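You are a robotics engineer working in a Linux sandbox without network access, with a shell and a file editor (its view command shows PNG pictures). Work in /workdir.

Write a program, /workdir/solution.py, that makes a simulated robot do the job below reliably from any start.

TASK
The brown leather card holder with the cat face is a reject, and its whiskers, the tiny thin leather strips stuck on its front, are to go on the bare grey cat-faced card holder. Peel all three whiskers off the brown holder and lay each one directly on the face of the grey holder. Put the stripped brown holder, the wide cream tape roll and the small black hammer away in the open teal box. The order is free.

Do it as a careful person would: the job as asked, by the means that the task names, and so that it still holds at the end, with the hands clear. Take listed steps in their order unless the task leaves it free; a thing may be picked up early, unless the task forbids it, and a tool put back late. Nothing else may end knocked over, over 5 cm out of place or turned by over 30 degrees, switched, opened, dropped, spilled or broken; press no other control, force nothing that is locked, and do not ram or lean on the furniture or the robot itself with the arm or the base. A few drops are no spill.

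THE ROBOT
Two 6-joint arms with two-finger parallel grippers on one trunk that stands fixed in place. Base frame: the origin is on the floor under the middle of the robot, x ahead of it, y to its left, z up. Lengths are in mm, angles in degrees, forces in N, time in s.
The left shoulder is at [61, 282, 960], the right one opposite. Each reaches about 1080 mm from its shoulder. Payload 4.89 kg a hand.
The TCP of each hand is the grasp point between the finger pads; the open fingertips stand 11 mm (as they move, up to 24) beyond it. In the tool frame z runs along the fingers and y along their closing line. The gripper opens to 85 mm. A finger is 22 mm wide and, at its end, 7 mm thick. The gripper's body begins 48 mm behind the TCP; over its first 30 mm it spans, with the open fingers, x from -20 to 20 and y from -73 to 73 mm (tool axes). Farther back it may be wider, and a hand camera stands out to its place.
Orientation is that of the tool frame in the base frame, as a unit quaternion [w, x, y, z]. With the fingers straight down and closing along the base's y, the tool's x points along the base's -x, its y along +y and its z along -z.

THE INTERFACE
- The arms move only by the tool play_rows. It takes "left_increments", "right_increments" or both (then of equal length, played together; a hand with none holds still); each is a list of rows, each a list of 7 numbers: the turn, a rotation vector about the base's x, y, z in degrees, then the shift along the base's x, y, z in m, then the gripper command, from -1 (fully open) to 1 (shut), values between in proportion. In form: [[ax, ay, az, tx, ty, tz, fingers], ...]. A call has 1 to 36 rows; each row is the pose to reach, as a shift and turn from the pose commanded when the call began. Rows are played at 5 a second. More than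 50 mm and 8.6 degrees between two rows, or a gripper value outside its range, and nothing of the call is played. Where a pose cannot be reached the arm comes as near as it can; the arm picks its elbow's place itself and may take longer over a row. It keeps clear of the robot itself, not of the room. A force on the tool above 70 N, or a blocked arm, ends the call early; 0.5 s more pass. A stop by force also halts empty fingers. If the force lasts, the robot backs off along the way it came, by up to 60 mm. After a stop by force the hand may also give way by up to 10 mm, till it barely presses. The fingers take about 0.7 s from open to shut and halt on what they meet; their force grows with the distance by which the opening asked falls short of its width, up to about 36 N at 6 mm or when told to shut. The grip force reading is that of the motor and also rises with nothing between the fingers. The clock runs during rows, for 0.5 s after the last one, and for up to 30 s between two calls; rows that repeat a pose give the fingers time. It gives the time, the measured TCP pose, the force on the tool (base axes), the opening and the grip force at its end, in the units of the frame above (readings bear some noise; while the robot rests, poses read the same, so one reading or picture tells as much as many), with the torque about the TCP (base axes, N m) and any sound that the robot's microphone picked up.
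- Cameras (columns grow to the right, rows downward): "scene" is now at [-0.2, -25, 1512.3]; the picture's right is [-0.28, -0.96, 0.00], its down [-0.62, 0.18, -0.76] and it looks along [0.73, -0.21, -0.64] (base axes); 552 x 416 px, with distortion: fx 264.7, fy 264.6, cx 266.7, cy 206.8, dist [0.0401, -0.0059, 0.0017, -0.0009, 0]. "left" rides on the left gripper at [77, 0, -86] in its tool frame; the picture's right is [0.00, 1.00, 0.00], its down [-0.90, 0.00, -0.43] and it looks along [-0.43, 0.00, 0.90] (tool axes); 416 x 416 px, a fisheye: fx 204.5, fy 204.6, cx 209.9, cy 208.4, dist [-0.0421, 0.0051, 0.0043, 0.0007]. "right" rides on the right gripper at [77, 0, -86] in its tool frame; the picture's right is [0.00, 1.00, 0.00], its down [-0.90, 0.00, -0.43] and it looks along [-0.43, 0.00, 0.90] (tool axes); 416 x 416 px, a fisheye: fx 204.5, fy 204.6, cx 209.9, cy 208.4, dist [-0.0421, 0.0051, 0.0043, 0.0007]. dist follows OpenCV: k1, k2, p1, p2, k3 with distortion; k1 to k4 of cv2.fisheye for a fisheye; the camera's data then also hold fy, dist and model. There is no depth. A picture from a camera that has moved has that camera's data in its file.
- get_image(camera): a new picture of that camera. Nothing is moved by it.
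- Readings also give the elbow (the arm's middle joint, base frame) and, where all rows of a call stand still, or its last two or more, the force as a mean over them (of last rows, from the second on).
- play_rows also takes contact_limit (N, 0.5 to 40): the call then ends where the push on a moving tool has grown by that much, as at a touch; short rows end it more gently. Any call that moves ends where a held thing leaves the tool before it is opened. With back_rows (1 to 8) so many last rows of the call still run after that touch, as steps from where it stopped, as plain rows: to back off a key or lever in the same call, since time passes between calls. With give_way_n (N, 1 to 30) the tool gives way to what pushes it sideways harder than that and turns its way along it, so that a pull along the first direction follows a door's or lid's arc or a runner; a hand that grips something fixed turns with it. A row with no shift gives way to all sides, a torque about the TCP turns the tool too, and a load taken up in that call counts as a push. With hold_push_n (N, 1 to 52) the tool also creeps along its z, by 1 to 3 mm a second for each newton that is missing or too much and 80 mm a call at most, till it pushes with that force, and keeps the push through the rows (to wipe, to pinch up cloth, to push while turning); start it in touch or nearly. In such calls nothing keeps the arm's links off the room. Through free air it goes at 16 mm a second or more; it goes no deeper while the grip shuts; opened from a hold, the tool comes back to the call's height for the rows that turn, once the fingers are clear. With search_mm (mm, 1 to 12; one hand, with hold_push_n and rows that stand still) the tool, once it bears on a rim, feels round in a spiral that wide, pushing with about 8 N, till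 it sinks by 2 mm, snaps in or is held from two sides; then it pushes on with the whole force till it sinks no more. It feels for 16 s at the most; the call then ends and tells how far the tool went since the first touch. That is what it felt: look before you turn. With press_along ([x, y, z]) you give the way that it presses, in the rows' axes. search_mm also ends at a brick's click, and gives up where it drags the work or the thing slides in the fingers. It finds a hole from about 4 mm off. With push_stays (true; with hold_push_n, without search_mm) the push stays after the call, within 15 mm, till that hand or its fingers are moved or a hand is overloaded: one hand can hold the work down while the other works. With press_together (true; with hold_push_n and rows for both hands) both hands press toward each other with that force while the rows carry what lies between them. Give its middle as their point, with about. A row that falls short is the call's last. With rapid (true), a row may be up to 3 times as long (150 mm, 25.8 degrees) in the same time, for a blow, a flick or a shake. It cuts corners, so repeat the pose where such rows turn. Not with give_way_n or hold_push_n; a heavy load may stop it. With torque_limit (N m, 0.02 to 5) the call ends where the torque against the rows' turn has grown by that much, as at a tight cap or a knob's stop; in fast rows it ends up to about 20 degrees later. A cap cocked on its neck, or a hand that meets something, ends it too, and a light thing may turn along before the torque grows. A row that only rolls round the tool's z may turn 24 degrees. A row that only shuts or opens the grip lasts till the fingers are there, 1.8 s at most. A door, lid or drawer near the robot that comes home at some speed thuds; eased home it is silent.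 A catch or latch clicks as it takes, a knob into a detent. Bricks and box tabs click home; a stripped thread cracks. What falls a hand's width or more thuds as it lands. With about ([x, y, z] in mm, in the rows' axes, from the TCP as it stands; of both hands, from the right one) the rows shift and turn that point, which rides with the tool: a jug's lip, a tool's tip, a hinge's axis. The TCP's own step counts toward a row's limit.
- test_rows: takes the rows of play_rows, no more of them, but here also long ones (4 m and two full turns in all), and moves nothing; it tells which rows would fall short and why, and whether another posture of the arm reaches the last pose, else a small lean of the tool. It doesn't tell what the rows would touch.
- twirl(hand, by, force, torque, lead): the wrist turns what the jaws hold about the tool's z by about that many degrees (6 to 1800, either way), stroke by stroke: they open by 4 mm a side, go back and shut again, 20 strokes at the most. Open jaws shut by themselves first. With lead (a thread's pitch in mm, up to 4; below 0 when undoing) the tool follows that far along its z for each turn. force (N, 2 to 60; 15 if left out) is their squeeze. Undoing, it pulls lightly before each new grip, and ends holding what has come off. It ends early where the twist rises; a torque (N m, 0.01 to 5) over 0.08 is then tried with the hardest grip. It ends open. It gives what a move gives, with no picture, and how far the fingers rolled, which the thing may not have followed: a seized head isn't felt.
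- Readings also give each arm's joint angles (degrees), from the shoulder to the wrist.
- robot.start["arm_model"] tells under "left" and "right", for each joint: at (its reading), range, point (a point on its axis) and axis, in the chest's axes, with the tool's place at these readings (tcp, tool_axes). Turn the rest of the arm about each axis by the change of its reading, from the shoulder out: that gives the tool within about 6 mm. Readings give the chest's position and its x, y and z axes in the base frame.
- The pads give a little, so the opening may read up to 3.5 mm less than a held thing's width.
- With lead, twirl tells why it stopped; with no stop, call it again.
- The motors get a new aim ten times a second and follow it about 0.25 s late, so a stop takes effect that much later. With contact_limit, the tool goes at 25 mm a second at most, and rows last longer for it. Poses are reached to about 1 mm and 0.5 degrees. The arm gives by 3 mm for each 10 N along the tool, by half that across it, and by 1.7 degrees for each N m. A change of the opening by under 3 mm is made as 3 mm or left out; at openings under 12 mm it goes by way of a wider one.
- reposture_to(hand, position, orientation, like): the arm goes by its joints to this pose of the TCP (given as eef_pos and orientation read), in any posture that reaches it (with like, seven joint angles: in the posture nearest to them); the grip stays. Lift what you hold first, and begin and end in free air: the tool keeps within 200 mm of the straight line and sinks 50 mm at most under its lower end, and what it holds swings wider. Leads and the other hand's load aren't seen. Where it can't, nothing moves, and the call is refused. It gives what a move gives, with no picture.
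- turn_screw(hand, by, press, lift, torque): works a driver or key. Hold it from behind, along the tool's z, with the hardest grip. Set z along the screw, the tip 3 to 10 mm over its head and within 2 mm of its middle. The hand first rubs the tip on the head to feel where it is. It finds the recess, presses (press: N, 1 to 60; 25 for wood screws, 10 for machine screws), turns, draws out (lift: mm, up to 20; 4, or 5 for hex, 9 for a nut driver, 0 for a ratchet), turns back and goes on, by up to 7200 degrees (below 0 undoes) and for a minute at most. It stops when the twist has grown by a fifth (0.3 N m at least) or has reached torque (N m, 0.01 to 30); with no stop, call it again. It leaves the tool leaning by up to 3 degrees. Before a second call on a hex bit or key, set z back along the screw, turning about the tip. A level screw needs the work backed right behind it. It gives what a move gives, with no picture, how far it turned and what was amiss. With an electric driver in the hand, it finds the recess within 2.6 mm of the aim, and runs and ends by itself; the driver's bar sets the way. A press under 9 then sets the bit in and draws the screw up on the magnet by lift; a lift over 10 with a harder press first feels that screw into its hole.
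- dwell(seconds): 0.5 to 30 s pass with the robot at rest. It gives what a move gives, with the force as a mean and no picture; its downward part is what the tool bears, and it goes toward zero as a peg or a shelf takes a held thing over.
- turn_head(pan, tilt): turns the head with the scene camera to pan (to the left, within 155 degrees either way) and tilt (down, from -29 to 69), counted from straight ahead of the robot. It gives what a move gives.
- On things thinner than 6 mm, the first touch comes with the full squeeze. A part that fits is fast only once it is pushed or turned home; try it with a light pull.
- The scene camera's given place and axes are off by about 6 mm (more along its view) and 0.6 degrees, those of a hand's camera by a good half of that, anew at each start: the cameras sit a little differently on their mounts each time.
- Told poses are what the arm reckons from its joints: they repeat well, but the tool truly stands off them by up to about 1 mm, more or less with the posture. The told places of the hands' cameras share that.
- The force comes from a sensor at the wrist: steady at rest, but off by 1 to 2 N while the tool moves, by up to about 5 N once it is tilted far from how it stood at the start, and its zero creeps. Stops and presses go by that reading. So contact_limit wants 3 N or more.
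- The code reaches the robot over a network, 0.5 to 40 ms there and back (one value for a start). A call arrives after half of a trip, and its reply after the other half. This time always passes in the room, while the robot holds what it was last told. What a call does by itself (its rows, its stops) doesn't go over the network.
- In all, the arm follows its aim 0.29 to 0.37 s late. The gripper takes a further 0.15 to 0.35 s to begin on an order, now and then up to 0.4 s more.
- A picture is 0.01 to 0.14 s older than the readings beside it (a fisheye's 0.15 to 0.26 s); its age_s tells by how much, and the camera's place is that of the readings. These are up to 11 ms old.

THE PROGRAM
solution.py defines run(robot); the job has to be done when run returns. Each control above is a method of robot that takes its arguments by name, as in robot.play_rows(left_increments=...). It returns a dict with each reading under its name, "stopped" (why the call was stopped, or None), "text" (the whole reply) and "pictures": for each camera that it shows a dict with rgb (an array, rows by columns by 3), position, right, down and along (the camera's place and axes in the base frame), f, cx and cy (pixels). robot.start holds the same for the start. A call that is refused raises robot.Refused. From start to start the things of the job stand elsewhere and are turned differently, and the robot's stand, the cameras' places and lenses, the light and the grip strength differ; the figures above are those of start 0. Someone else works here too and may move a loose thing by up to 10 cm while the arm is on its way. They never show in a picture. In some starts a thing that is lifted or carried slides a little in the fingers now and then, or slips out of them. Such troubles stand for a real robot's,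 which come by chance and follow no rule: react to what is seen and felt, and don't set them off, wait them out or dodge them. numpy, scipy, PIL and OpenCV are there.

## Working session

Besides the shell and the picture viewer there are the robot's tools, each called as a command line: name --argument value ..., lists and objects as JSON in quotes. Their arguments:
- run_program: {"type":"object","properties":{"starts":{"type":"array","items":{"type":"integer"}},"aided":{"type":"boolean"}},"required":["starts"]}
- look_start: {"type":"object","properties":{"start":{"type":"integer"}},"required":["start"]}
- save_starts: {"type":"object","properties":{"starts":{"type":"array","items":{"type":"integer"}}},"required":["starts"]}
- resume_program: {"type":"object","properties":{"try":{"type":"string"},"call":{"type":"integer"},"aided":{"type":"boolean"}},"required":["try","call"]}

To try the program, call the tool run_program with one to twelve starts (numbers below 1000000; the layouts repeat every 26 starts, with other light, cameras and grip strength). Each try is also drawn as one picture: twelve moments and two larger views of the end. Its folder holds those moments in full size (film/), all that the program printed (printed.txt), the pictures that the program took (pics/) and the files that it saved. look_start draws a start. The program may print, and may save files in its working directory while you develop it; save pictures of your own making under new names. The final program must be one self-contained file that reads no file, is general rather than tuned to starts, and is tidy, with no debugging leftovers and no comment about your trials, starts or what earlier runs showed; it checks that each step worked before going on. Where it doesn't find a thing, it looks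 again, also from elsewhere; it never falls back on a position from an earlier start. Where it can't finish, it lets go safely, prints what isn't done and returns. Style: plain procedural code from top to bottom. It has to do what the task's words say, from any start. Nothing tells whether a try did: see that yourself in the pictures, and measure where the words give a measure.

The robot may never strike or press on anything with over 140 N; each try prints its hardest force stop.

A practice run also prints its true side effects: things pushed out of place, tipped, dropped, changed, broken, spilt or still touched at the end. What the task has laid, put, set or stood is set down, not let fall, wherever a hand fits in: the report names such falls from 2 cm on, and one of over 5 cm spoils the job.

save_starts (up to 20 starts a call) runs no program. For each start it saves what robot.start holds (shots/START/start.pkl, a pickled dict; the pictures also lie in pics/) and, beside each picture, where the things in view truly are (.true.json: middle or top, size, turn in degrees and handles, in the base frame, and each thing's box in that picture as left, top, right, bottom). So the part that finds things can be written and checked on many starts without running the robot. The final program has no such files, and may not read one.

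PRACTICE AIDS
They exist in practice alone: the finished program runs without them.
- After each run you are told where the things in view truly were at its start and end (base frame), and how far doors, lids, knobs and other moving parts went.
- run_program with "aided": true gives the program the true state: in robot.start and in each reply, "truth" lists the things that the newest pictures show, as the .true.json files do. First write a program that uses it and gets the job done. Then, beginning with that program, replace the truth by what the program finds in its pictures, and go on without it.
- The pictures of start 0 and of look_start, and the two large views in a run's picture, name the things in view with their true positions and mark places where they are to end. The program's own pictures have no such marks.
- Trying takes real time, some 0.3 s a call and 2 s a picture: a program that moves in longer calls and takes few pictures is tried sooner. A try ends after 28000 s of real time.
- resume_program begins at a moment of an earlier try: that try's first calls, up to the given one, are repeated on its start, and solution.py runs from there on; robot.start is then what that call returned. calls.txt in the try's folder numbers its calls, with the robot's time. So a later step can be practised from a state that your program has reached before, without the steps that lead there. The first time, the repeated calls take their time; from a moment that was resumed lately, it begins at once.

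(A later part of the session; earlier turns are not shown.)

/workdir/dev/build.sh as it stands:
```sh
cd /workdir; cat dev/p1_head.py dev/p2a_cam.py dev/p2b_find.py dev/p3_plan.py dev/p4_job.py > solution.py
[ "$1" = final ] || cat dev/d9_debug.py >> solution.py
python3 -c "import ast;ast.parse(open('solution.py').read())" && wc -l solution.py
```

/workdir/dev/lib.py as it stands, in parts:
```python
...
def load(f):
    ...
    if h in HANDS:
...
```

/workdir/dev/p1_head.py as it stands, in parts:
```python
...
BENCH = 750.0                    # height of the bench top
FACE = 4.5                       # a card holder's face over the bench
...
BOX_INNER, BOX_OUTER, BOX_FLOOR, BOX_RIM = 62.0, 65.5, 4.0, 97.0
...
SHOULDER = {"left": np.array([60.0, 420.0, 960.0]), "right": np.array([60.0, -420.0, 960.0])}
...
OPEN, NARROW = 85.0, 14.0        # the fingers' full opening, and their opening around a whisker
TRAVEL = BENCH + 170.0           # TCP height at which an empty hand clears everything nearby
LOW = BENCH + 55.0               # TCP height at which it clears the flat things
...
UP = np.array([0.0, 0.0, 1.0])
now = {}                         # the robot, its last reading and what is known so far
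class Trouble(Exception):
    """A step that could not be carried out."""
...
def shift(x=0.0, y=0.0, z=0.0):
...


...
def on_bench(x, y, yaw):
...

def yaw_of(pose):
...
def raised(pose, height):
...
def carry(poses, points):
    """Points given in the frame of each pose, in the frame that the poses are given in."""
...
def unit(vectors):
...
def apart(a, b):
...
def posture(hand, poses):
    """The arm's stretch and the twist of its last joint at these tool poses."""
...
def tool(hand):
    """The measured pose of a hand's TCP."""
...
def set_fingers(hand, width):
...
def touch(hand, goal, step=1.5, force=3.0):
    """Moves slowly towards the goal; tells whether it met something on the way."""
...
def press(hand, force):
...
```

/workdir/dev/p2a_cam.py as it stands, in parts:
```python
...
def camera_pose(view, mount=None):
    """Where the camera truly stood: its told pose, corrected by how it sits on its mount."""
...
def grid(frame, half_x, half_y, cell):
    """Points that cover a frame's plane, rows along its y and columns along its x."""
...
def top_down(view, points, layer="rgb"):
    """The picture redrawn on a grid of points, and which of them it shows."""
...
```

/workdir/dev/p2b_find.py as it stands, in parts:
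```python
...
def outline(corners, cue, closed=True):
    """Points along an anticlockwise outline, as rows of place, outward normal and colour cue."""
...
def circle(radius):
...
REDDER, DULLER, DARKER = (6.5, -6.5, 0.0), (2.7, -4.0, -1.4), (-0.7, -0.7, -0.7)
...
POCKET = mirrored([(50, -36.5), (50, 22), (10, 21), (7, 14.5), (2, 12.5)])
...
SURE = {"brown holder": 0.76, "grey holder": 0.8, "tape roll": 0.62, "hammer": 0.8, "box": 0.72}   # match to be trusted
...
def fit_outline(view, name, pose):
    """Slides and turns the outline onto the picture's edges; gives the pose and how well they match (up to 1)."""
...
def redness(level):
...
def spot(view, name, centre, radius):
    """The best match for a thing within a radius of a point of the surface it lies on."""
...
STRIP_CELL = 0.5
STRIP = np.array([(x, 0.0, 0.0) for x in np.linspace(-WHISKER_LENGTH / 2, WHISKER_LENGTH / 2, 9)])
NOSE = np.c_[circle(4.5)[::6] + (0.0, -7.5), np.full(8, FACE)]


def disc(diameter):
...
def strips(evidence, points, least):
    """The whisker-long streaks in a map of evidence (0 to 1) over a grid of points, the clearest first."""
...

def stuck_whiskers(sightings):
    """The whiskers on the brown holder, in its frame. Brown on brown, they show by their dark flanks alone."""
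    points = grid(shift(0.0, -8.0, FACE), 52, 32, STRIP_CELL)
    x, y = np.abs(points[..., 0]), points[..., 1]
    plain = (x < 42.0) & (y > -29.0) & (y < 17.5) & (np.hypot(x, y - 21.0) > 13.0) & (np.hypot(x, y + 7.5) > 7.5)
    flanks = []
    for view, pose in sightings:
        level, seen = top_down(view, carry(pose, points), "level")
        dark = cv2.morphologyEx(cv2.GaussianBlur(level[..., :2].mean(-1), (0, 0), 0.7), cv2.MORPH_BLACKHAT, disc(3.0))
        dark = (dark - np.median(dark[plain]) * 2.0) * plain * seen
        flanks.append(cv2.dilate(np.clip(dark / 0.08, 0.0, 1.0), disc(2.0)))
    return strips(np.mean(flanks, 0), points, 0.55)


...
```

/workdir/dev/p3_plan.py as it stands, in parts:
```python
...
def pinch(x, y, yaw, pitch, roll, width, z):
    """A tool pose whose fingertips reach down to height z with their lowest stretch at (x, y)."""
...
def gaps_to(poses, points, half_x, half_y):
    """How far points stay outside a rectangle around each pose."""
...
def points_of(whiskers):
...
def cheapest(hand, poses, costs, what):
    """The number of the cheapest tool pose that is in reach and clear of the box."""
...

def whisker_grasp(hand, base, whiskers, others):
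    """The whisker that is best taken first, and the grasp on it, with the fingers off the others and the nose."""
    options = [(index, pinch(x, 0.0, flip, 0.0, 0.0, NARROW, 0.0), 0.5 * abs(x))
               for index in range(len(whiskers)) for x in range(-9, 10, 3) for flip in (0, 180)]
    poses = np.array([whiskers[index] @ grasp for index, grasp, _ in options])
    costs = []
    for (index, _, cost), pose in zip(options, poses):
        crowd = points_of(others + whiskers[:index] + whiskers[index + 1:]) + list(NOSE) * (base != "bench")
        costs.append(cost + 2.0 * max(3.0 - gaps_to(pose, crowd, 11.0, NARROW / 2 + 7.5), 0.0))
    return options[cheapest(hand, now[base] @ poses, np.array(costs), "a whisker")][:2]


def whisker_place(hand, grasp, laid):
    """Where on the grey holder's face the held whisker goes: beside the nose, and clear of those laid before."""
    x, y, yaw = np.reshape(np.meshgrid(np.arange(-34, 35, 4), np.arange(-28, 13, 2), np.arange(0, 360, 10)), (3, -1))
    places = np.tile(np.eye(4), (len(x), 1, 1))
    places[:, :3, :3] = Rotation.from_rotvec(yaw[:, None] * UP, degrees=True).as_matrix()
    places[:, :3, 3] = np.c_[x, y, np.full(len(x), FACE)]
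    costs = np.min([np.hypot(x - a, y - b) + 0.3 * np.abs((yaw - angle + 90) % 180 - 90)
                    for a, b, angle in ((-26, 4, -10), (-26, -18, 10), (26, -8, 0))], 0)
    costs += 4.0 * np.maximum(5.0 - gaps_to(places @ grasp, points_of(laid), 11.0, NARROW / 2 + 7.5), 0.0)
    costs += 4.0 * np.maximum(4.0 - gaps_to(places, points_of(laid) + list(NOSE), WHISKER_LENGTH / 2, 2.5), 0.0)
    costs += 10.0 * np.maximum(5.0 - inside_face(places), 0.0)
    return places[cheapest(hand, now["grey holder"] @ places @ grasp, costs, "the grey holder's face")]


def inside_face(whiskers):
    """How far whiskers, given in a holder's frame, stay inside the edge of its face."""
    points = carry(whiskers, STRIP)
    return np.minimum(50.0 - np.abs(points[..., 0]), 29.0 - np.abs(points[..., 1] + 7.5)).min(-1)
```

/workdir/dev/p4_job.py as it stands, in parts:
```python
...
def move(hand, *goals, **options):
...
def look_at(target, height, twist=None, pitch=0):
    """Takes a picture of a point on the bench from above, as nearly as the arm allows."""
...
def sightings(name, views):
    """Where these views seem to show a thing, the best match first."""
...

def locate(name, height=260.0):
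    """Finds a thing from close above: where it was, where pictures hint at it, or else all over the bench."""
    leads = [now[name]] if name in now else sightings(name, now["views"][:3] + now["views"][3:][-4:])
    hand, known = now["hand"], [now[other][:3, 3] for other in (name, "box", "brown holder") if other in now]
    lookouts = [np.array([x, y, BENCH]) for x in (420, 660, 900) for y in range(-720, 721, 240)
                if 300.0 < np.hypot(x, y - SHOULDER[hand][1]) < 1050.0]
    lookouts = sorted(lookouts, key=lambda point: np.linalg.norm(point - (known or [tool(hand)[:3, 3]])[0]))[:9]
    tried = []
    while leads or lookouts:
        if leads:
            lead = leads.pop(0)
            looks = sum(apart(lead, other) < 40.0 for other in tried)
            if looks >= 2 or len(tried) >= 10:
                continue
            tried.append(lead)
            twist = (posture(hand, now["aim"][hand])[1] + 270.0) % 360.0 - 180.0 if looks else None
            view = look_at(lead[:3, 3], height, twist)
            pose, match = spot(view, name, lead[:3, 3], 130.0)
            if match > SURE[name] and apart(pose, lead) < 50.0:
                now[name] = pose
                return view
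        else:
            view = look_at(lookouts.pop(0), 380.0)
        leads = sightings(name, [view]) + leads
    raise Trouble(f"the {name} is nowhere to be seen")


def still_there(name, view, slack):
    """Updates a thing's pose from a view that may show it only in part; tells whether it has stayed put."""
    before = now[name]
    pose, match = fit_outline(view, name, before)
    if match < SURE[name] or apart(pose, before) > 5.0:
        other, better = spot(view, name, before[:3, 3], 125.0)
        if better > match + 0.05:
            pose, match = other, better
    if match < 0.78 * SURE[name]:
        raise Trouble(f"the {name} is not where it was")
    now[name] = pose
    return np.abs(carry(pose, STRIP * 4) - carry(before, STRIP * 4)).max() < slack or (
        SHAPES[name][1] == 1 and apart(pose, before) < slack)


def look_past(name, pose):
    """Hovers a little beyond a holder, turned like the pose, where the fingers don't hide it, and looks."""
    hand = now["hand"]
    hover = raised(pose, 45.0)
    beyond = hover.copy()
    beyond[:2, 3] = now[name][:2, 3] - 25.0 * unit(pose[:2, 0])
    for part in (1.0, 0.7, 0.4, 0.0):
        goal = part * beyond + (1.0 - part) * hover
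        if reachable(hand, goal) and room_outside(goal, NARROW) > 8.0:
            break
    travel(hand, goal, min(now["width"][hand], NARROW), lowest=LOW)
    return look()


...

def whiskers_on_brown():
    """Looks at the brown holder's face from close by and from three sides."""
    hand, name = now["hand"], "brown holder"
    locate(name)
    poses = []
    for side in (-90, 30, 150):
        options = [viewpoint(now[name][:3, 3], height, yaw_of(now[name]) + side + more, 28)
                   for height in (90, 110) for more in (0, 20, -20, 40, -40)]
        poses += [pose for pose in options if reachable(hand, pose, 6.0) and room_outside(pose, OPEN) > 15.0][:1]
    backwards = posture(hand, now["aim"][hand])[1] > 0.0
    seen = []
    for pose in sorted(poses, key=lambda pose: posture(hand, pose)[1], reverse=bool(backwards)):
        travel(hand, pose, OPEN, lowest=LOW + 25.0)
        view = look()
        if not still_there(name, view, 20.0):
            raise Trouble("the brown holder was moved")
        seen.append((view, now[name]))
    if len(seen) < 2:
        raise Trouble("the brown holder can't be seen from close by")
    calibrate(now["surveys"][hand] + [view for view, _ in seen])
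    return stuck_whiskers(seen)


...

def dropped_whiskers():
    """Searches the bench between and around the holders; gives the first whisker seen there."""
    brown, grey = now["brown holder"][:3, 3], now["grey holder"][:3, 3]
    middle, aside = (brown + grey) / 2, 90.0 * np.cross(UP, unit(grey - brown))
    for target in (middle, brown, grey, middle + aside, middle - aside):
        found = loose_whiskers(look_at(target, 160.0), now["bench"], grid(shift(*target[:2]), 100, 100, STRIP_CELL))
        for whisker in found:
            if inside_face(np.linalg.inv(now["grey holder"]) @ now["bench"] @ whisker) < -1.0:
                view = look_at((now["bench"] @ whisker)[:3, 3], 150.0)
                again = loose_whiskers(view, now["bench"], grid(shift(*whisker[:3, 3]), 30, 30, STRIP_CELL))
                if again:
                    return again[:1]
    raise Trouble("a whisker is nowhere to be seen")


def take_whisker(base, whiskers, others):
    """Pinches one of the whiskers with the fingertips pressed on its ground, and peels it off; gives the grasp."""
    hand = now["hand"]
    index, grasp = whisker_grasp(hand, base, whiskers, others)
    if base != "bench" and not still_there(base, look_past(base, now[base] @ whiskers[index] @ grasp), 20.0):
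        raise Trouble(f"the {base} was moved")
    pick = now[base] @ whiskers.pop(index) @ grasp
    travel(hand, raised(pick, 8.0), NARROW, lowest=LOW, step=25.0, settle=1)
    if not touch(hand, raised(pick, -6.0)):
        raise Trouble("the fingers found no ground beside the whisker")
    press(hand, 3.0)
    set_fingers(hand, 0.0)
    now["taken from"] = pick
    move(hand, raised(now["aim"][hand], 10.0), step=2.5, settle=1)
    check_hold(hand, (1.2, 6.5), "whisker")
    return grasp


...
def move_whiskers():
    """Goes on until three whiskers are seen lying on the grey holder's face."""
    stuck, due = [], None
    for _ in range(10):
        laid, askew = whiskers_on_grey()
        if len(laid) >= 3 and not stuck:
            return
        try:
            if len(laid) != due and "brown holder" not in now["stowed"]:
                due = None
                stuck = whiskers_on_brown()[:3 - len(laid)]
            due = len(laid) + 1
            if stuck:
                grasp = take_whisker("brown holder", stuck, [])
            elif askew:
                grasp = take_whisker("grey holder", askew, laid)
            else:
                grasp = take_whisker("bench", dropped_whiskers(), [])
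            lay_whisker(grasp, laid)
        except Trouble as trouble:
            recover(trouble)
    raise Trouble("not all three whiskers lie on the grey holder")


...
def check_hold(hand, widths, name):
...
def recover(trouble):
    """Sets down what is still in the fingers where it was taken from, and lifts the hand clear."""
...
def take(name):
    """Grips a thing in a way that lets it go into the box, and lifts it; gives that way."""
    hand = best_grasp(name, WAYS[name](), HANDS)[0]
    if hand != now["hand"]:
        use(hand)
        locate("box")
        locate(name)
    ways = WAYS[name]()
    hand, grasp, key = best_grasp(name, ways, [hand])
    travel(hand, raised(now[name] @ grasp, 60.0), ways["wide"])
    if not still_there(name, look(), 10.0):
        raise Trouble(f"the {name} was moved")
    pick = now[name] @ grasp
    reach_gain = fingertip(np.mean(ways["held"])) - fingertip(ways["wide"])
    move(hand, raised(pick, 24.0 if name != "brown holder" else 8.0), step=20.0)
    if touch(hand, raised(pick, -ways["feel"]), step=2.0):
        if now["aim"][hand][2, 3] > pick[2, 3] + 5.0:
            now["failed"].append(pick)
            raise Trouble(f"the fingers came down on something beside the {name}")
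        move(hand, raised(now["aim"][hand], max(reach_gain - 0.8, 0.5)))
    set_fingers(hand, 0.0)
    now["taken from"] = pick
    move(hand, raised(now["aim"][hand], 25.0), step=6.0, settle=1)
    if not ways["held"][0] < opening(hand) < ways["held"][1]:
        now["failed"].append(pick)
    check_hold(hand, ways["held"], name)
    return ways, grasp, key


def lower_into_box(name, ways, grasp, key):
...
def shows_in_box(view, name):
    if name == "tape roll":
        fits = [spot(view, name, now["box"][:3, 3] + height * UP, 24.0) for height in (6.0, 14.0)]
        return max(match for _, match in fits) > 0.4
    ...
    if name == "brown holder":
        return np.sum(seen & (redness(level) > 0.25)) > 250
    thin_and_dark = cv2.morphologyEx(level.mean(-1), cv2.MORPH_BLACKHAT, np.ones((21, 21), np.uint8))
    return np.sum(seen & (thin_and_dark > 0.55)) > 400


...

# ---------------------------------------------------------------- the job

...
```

View /workdir/v.png

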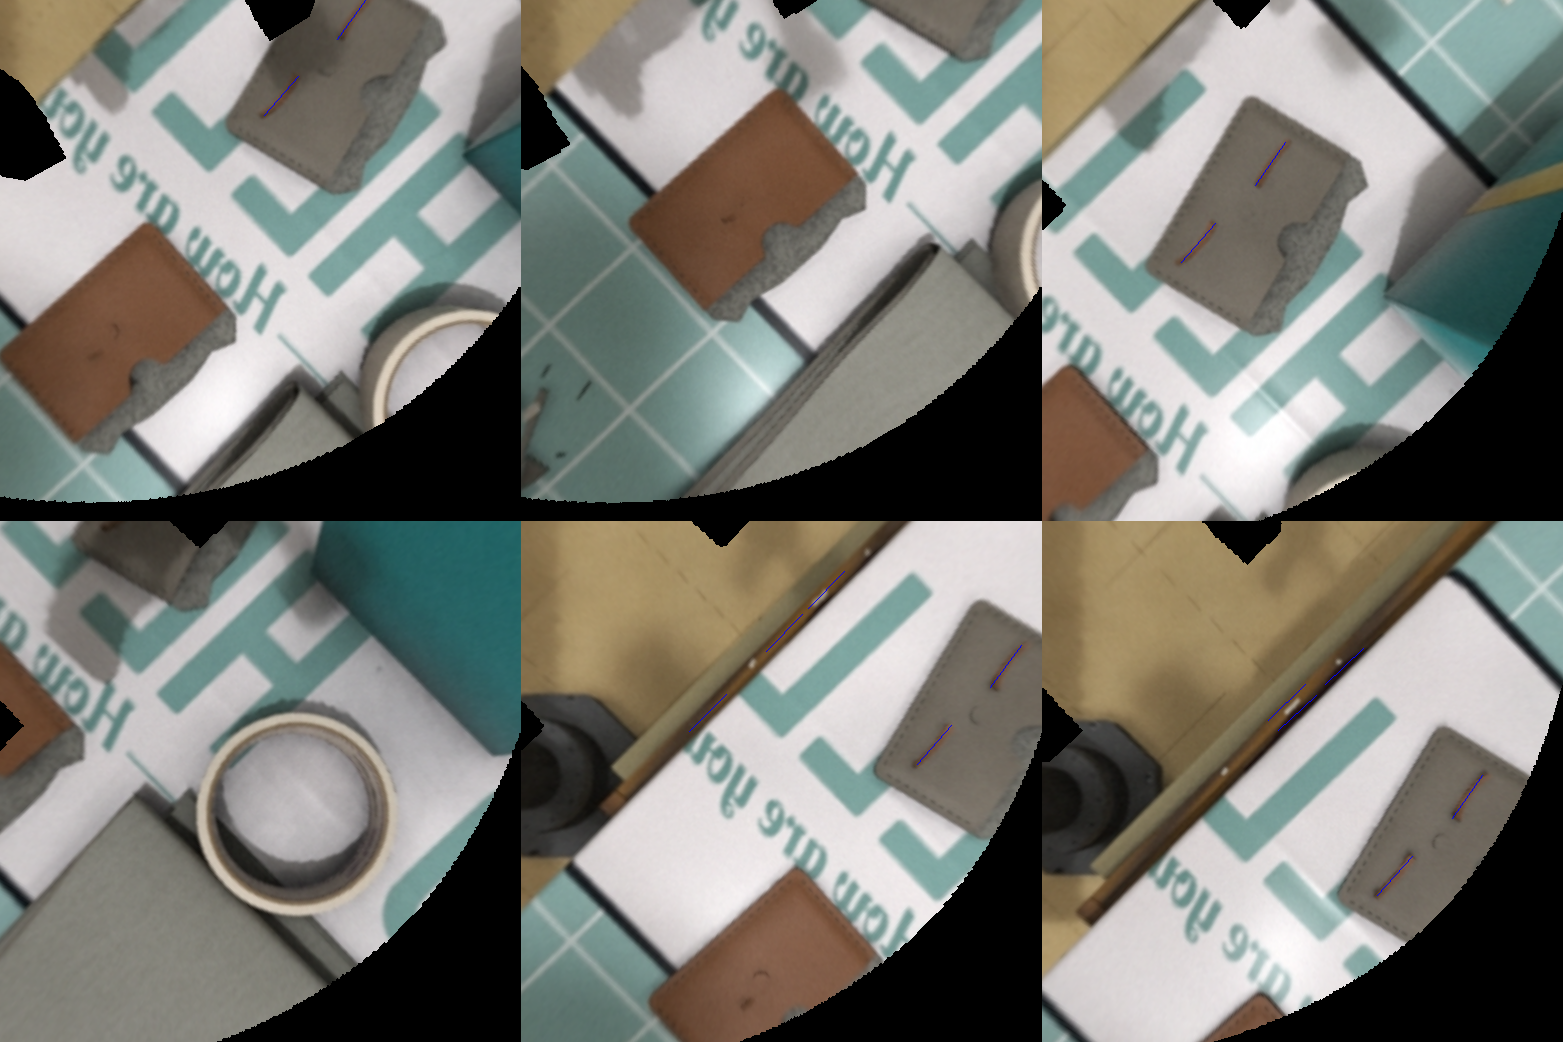

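```bash
cd /workdir; python3 - <<'E'
import re
def sub(f,a,b):
    s=open(f).read(); assert s.count(a)==1,(f,a,s.count(a)); open(f,'w').write(s.replace(a,b))
def between(f,a,b,new):
    s=open(f).read(); i=s.index(a); j=s.index(b,i) if b else len(s); open(f,'w').write(s[:i]+new+s[j:])

between('dev/p2b_find.py','def stuck_whiskers',None,'''def red_streaks(level):
    """Evidence for thin things that are redder than their ground, away from the bench's edge and the tan floor."""
    red = cv2.GaussianBlur(redness(level), (0, 0), 1.0)
    ground = cv2.blur(cv2.morphologyEx(red, cv2.MORPH_OPEN, disc(8.0)), (9, 9))
    floor = (level[..., 1] - level[..., 2] - red > 0.16).astype(np.uint8)
    floor = cv2.dilate(cv2.erode(floor, disc(6.0)), np.ones((round(50.0 / STRIP_CELL),) * 2, np.uint8))
    return np.clip((red - np.maximum(ground + 0.05, 0.1)) / 0.12, 0.0, 1.0) * (floor == 0)


def stuck_whiskers(sightings):
    """The whiskers on the brown holder, in its frame. Brown on brown, they show by their dark flanks alone."""
    points = grid(shift(0.0, -8.0, FACE), 64, 44, STRIP_CELL)
    x, y = np.abs(points[..., 0]), points[..., 1]
    plain = (x < 42.0) & (y > -29.0) & (y < 17.5) & (np.hypot(x, y - 21.0) > 13.0) & (np.hypot(x, y + 7.5) > 7.5)
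    beyond = (x > 51.0) | (y < -38.0) | (y > 23.0)
    streaks = []
    for view, pose in sightings:
        level, seen = top_down(view, carry(pose, points), "level")
        dark = cv2.morphologyEx(cv2.GaussianBlur(level[..., :2].mean(-1), (0, 0), 0.7), cv2.MORPH_BLACKHAT, disc(3.0))
        flanks = np.clip((dark - np.median(dark[plain]) * 2.0) / 0.08, 0.0, 1.0)
        streaks.append(cv2.dilate(seen * (flanks * plain + red_streaks(level) * beyond), disc(2.0)))
    return strips(np.mean(streaks, 0), points, 0.55)


def loose_whiskers(view, frame, points):
    """The whiskers that stand out by their colour on a grid of points, both in the given frame."""
    level, seen = top_down(view, carry(frame, points), "level")
    return strips(red_streaks(level) * seen, points, 0.5)
''')
sub('dev/p2b_find.py',"NOSE = np.c_[circle(4.5)[::6] + (0.0, -7.5), np.full(8, FACE)]",
"NOSE = np.c_[circle(4.5)[::6] + (0.0, -7.5), np.full(8, FACE)]\nPOCKET_EDGE = np.insert(outline(POCKET, REDDER)[:, :2], 2, FACE, axis=1)")

between('dev/p3_plan.py','def whisker_grasp','def whisker_place','''def in_the_way(whisker):
    """The holders' noses, and the edges of those that a whisker (in the base frame) lies beside."""
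    points = []
    for name in {"brown holder", "grey holder"} - set(now["stowed"]):
        beside = inside_face(np.linalg.inv(now[name]) @ whisker, STRIP[4:5]) < 0.0
        points += list(carry(now[name], POCKET_EDGE if beside else NOSE))
    return points


def whisker_grasp(hand, base, whiskers, others):
    """The whisker that is best taken first, and the grasp on it, with the fingers on level ground."""
    placed = [now[base] @ whisker for whisker in whiskers + others]
    options, poses, costs = [], [], []
    for index, whisker in enumerate(placed[:len(whiskers)]):
        crowd = points_of(placed[:index] + placed[index + 1:]) + in_the_way(whisker)
        for x, flip in itertools.product(range(-18, 19, 2), (0, 180)):
            options.append((index, pinch(x, 0.0, flip, 0.0, 0.0, NARROW, 0.0)))
            poses.append(whisker @ options[-1][1])
            gap = gaps_to(poses[-1], crowd, 11.0, NARROW / 2 + 7.5)
            costs.append(0.5 * abs(x) + max(abs(x) - 10.0, 0.0) + 2.0 * max(3.0 - gap, 0.0) + 20.0 * np.clip(2.0 - gap, 0.0, 2.0)
                         + sum(12.0 * (apart(poses[-1], failed) < 6.0) for failed in now["failed"]))
    return options[cheapest(hand, np.array(poses), np.array(costs), "a whisker")]


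''')
between('dev/p3_plan.py','def inside_face',None,'''def inside_face(whiskers, parts=STRIP):
    """How far whiskers, given in a holder's frame, stay inside the edge of its face."""
    points = carry(whiskers, parts)
    return np.minimum(50.0 - np.abs(points[..., 0]), 29.0 - np.abs(points[..., 1] + 7.5)).min(-1)
''')

between('dev/p4_job.py','def locate(','def still_there','''def follow(name, leads, height):
    """Looks from close above at places where a thing may be; gives the view that shows it for sure, or None."""
    tried = []
    while leads and len(tried) < 5:
        lead = leads.pop(0)
        looks = sum(apart(lead, other) < 40.0 for other in tried)
        if looks < 2:
            tried.append(lead)
            twist = (posture(now["hand"], now["aim"][now["hand"]])[1] + 270.0) % 360.0 - 180.0 if looks else None
            view = look_at(lead[:3, 3], height, twist)
            pose, match = spot(view, name, lead[:3, 3], 130.0)
            if match > SURE[name] and apart(pose, lead) < 50.0:
                now[name] = pose
                return view
            leads = sightings(name, [view]) + leads
    return None


def locate(name, height=260.0):
    """Finds a thing from close above: where it was, where pictures hint at it, or else all over the bench."""
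    hand, known = now["hand"], [now[other][:3, 3] for other in (name, "box", "brown holder") if other in now]
    view = follow(name, [now[name]] if name in now else sightings(name, now["views"][:3] + now["views"][3:][-4:]), height)
    lookouts = [np.array([x, y, BENCH]) for x in (420, 660, 900) for y in range(-720, 721, 240)
                if 300.0 < np.hypot(x, y - SHOULDER[hand][1]) < 1050.0]
    lookouts = sorted(lookouts, key=lambda point: np.linalg.norm(point - (known or [tool(hand)[:3, 3]])[0]))[:9]
    while view is None and lookouts:
        view = follow(name, sightings(name, [look_at(lookouts.pop(0), 380.0)]), height)
    if view is None:
        raise Trouble(f"the {name} is nowhere to be seen")
    return view


''')
sub('dev/p4_job.py','hover = raised(pose, 45.0)','hover = raised(pose, 36.0)')
sub('dev/p4_job.py','def whiskers_on_brown():','def whiskers_on_brown(first_side):')
sub('dev/p4_job.py','for side in (-90, 30, 150):','for side in range(first_side, first_side + 360, 120):')
between('dev/p4_job.py','def dropped_whiskers','def take_whisker','''def dropped_whiskers():
    """Searches the bench between and around the holders; gives the first whisker that two views agree on."""
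    brown, grey = now["brown holder"][:3, 3], now["grey holder"][:3, 3]
    middle, aside = (brown + grey) / 2, 80.0 * np.cross(UP, unit(grey - brown))
    for target in (middle, brown, grey, middle + aside, middle - aside):
        for whisker in loose_whiskers(look_at(target, 160.0), now["bench"], grid(shift(*target[:2]), 110, 110, STRIP_CELL)):
            placed = now["bench"] @ whisker
            misses = sum(apart(placed, failed) < 20.0 for failed in now["failed"])
            if misses < 4 and inside_face(np.linalg.inv(now["grey holder"]) @ placed) < -1.0:
                view = look_at(placed[:3, 3], 140.0)
                for again in loose_whiskers(view, now["bench"], grid(shift(*whisker[:3, 3]), 45, 45, STRIP_CELL)):
                    if gaps_to(whisker, [again[:3, 3]], 6.0, 3.0) < 0.0:
                        return [again]
    raise Trouble("a whisker is nowhere to be seen")


''')
sub('dev/p4_job.py','''    if not touch(hand, raised(pick, -6.0)):
        raise Trouble("the fingers found no ground beside the whisker")
    press(hand, 3.0)
    set_fingers(hand, 0.0)
    now["taken from"] = pick
    move(hand, raised(now["aim"][hand], 10.0), step=2.5, settle=1)
    check_hold(hand, (1.2, 6.5), "whisker")
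    return grasp
''','''    now["failed"].append(pick)
    if not touch(hand, raised(pick, -8.0)):
        raise Trouble("the fingers found no ground beside the whisker")
    press(hand, 3.0)
    set_fingers(hand, 0.0)
    now["taken from"] = pick
    check_hold(hand, WHISKER_HELD, "whisker")
    now["failed"].pop()
    move(hand, raised(now["aim"][hand], 10.0), step=2.5, settle=1)
    check_hold(hand, WHISKER_HELD, "whisker")
    return grasp
''')
sub('dev/p4_job.py','''    check_hold(hand, (1.2, 6.5), "whisker")''','''    check_hold(hand, WHISKER_HELD, "whisker")''')
sub('dev/p1_head.py','''TRAVEL = BENCH''','''WHISKER_HELD = (1.2, 6.5)        # the openings that show a whisker between them
TRAVEL = BENCH''')
sub('dev/p4_job.py','''    for _ in range(10):
        laid, askew''','''    for round_ in range(14):
        laid, askew''')
sub('dev/p4_job.py','whiskers_on_brown()[:3','whiskers_on_brown(-90 + 60 * round_)[:3')
between('dev/p4_job.py','    thin_and_dark','# ---------------------------------------------------------------- the job','''    return np.sum(seen & (level[..., 0] < np.percentile(level[seen, 0], 90) - 1.25)) > 1300


def put_away(name):
    """Goes on until the thing is seen inside the box."""
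    locate(name)
    for _ in range(7):
        if np.abs(carry(np.linalg.inv(now["box"]), now[name][None, :3, 3])[0, :2]).max() < BOX_INNER:
            break
        try:
            lower_into_box(name, *take(name))
        except Trouble as trouble:
            below = on_bench(*tool(now["hand"])[:2, 3], 0.0)
            recover(trouble)
            if follow(name, [now[name], below], 260.0) is not None:
                continue
        if shows_in_box(locate("box", 290.0), name):
            break
        locate(name)
    else:
        raise Trouble(f"the {name} is not in the box")
    now["stowed"].append(name)


''')
E
cat dev/t_wh.py; sh dev/build.sh
```

```text
exec(open('/workdir/dev/lib.py').read())
exec(open('/workdir/dev/p2b_find.py').read().replace('found.append(pose)','found.append(pose); SC.append(round(float(scores[way,y,x]),2))').replace('points, 0.4)','points, 0.15)'))
def d(p): return (round(p[0,3],1),round(p[1,3],1),round((yaw_of(p)+90)%180-90))
for run in ('007_start8','007_start20'):
    now['mount']=pickle.load(open(f'runs/{run}/mount.pk','rb'))
    V=[load(f) for f in sorted(glob.glob(f'runs/{run}/0[4-7]*.pkl'))]
    S=[(v,spot(v,'brown holder',truth(v,'brown')[:3,3],40)[0]) for v in V]
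    for k in (2,3):
      for c in itertools.combinations(range(4),k):
        SC=[];W=stuck_whiskers([S[i] for i in c]); print(c,[tuple(map(float,d(p))) for p in W[:4]],SC)
1224 solution.py
```

```bash
cd /workdir; cat > dev/t_wh2.py <<'E'
exec(open('/workdir/dev/lib.py').read())
exec(open('/workdir/dev/p2b_find.py').read().replace('found.append(pose)','found.append(pose); SC.append(round(float(scores[way,y,x]),2))').replace('points, 0.55)','points, 0.3)'))
def d(p): return "(%.1f %.1f %d)"%(p[0,3],p[1,3],(yaw_of(p)+90)%180-90)
for run in sys.argv[1:]:
    F=sorted(glob.glob(f'runs/{run}/*move_whiskers-whiskers_on_brown.pkl'))
    groups=[]
    for f in F:
        n=int(os.path.basename(f).split('_')[0])
        if groups and n==groups[-1][-1][0]+1: groups[-1].append((n,f))
        else: groups.append([(n,f)])
    for g in groups[:4]:
        S=[]
        for n,f in g:
            v=load(f); dd=pickle.load(open(f,'rb')); now['mount']=dd['now']['mount']; S.append((v,fit_outline(v,'brown holder',dd['now']['brown holder'])[0]))
        SC=[]; t=time.time(); W=stuck_whiskers(S); print(run,g[0][0],[d(p) for p in W],SC,'%.1fs'%(time.time()-t))
    for f in sorted(glob.glob(f'runs/{run}/*dropped*.pkl'))[:8]:
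        v=load(f); now['mount']=pickle.load(open(f,'rb'))['now']['mount']; e=camera_pose(v)
        SC=[]; t=time.time(); print(os.path.basename(f)[:3],[d(p) for p in loose_whiskers(v,np.eye(4),grid(shift(e[0,3],e[1,3],BENCH),110,110,0.5))],SC,'%.1fs'%(time.time()-t))
E
timeout 300 python3 dev/t_wh2.py 010_start0 010_start3 010_start20
```

```text
010_start0 9 ['(27.7 -18.1 49)', '(-25.9 -18.7 21)', '(-22.3 1.1 -22)', '(-37.9 3.6 89)'] [1.0, 0.86, 0.83, 0.36] 0.8s
010_start0 21 ['(-1.9 -1.7 -8)', '(36.7 -10.7 89)'] [0.81, 0.31] 0.5s
010_start0 27 ['(-0.5 -2.2 10)'] [0.8] 0.3s
010_start0 33 ['(-12.6 -4.3 9)'] [0.49] 0.3s
36_ ['(695.6 -9.2 -60)'] [0.76] 0.9s
37_ [] [] 0.5s
38_ ['(725.4 -41.6 -55)', '(694.1 -7.5 -64)'] [1.0, 0.64] 1.4s
39_ [] [] 0.6s
40_ ['(697.2 -6.0 -53)'] [0.83] 0.9s
41_ ['(728.3 -39.3 -55)', '(692.4 0.1 -48)', '(624.6 61.7 1)'] [1.0, 1.0, 0.52] 1.7s
47_ ['(727.5 -42.0 -54)', '(695.8 -7.4 -58)'] [1.0, 0.76] 1.4s
48_ [] [] 0.5s
010_start3 9 ['(27.8 -18.2 49)', '(-23.2 1.6 -22)', '(-24.2 -18.0 20)', '(34.7 -20.7 55)'] [1.0, 0.91, 0.79, 0.33] 0.7s
010_start20 9 ['(27.1 -18.0 48)', '(-23.3 1.7 -22)', '(-26.1 -18.3 22)', '(-10.4 -13.3 -34)'] [1.0, 0.86, 0.85, 0.31] 0.8s
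```

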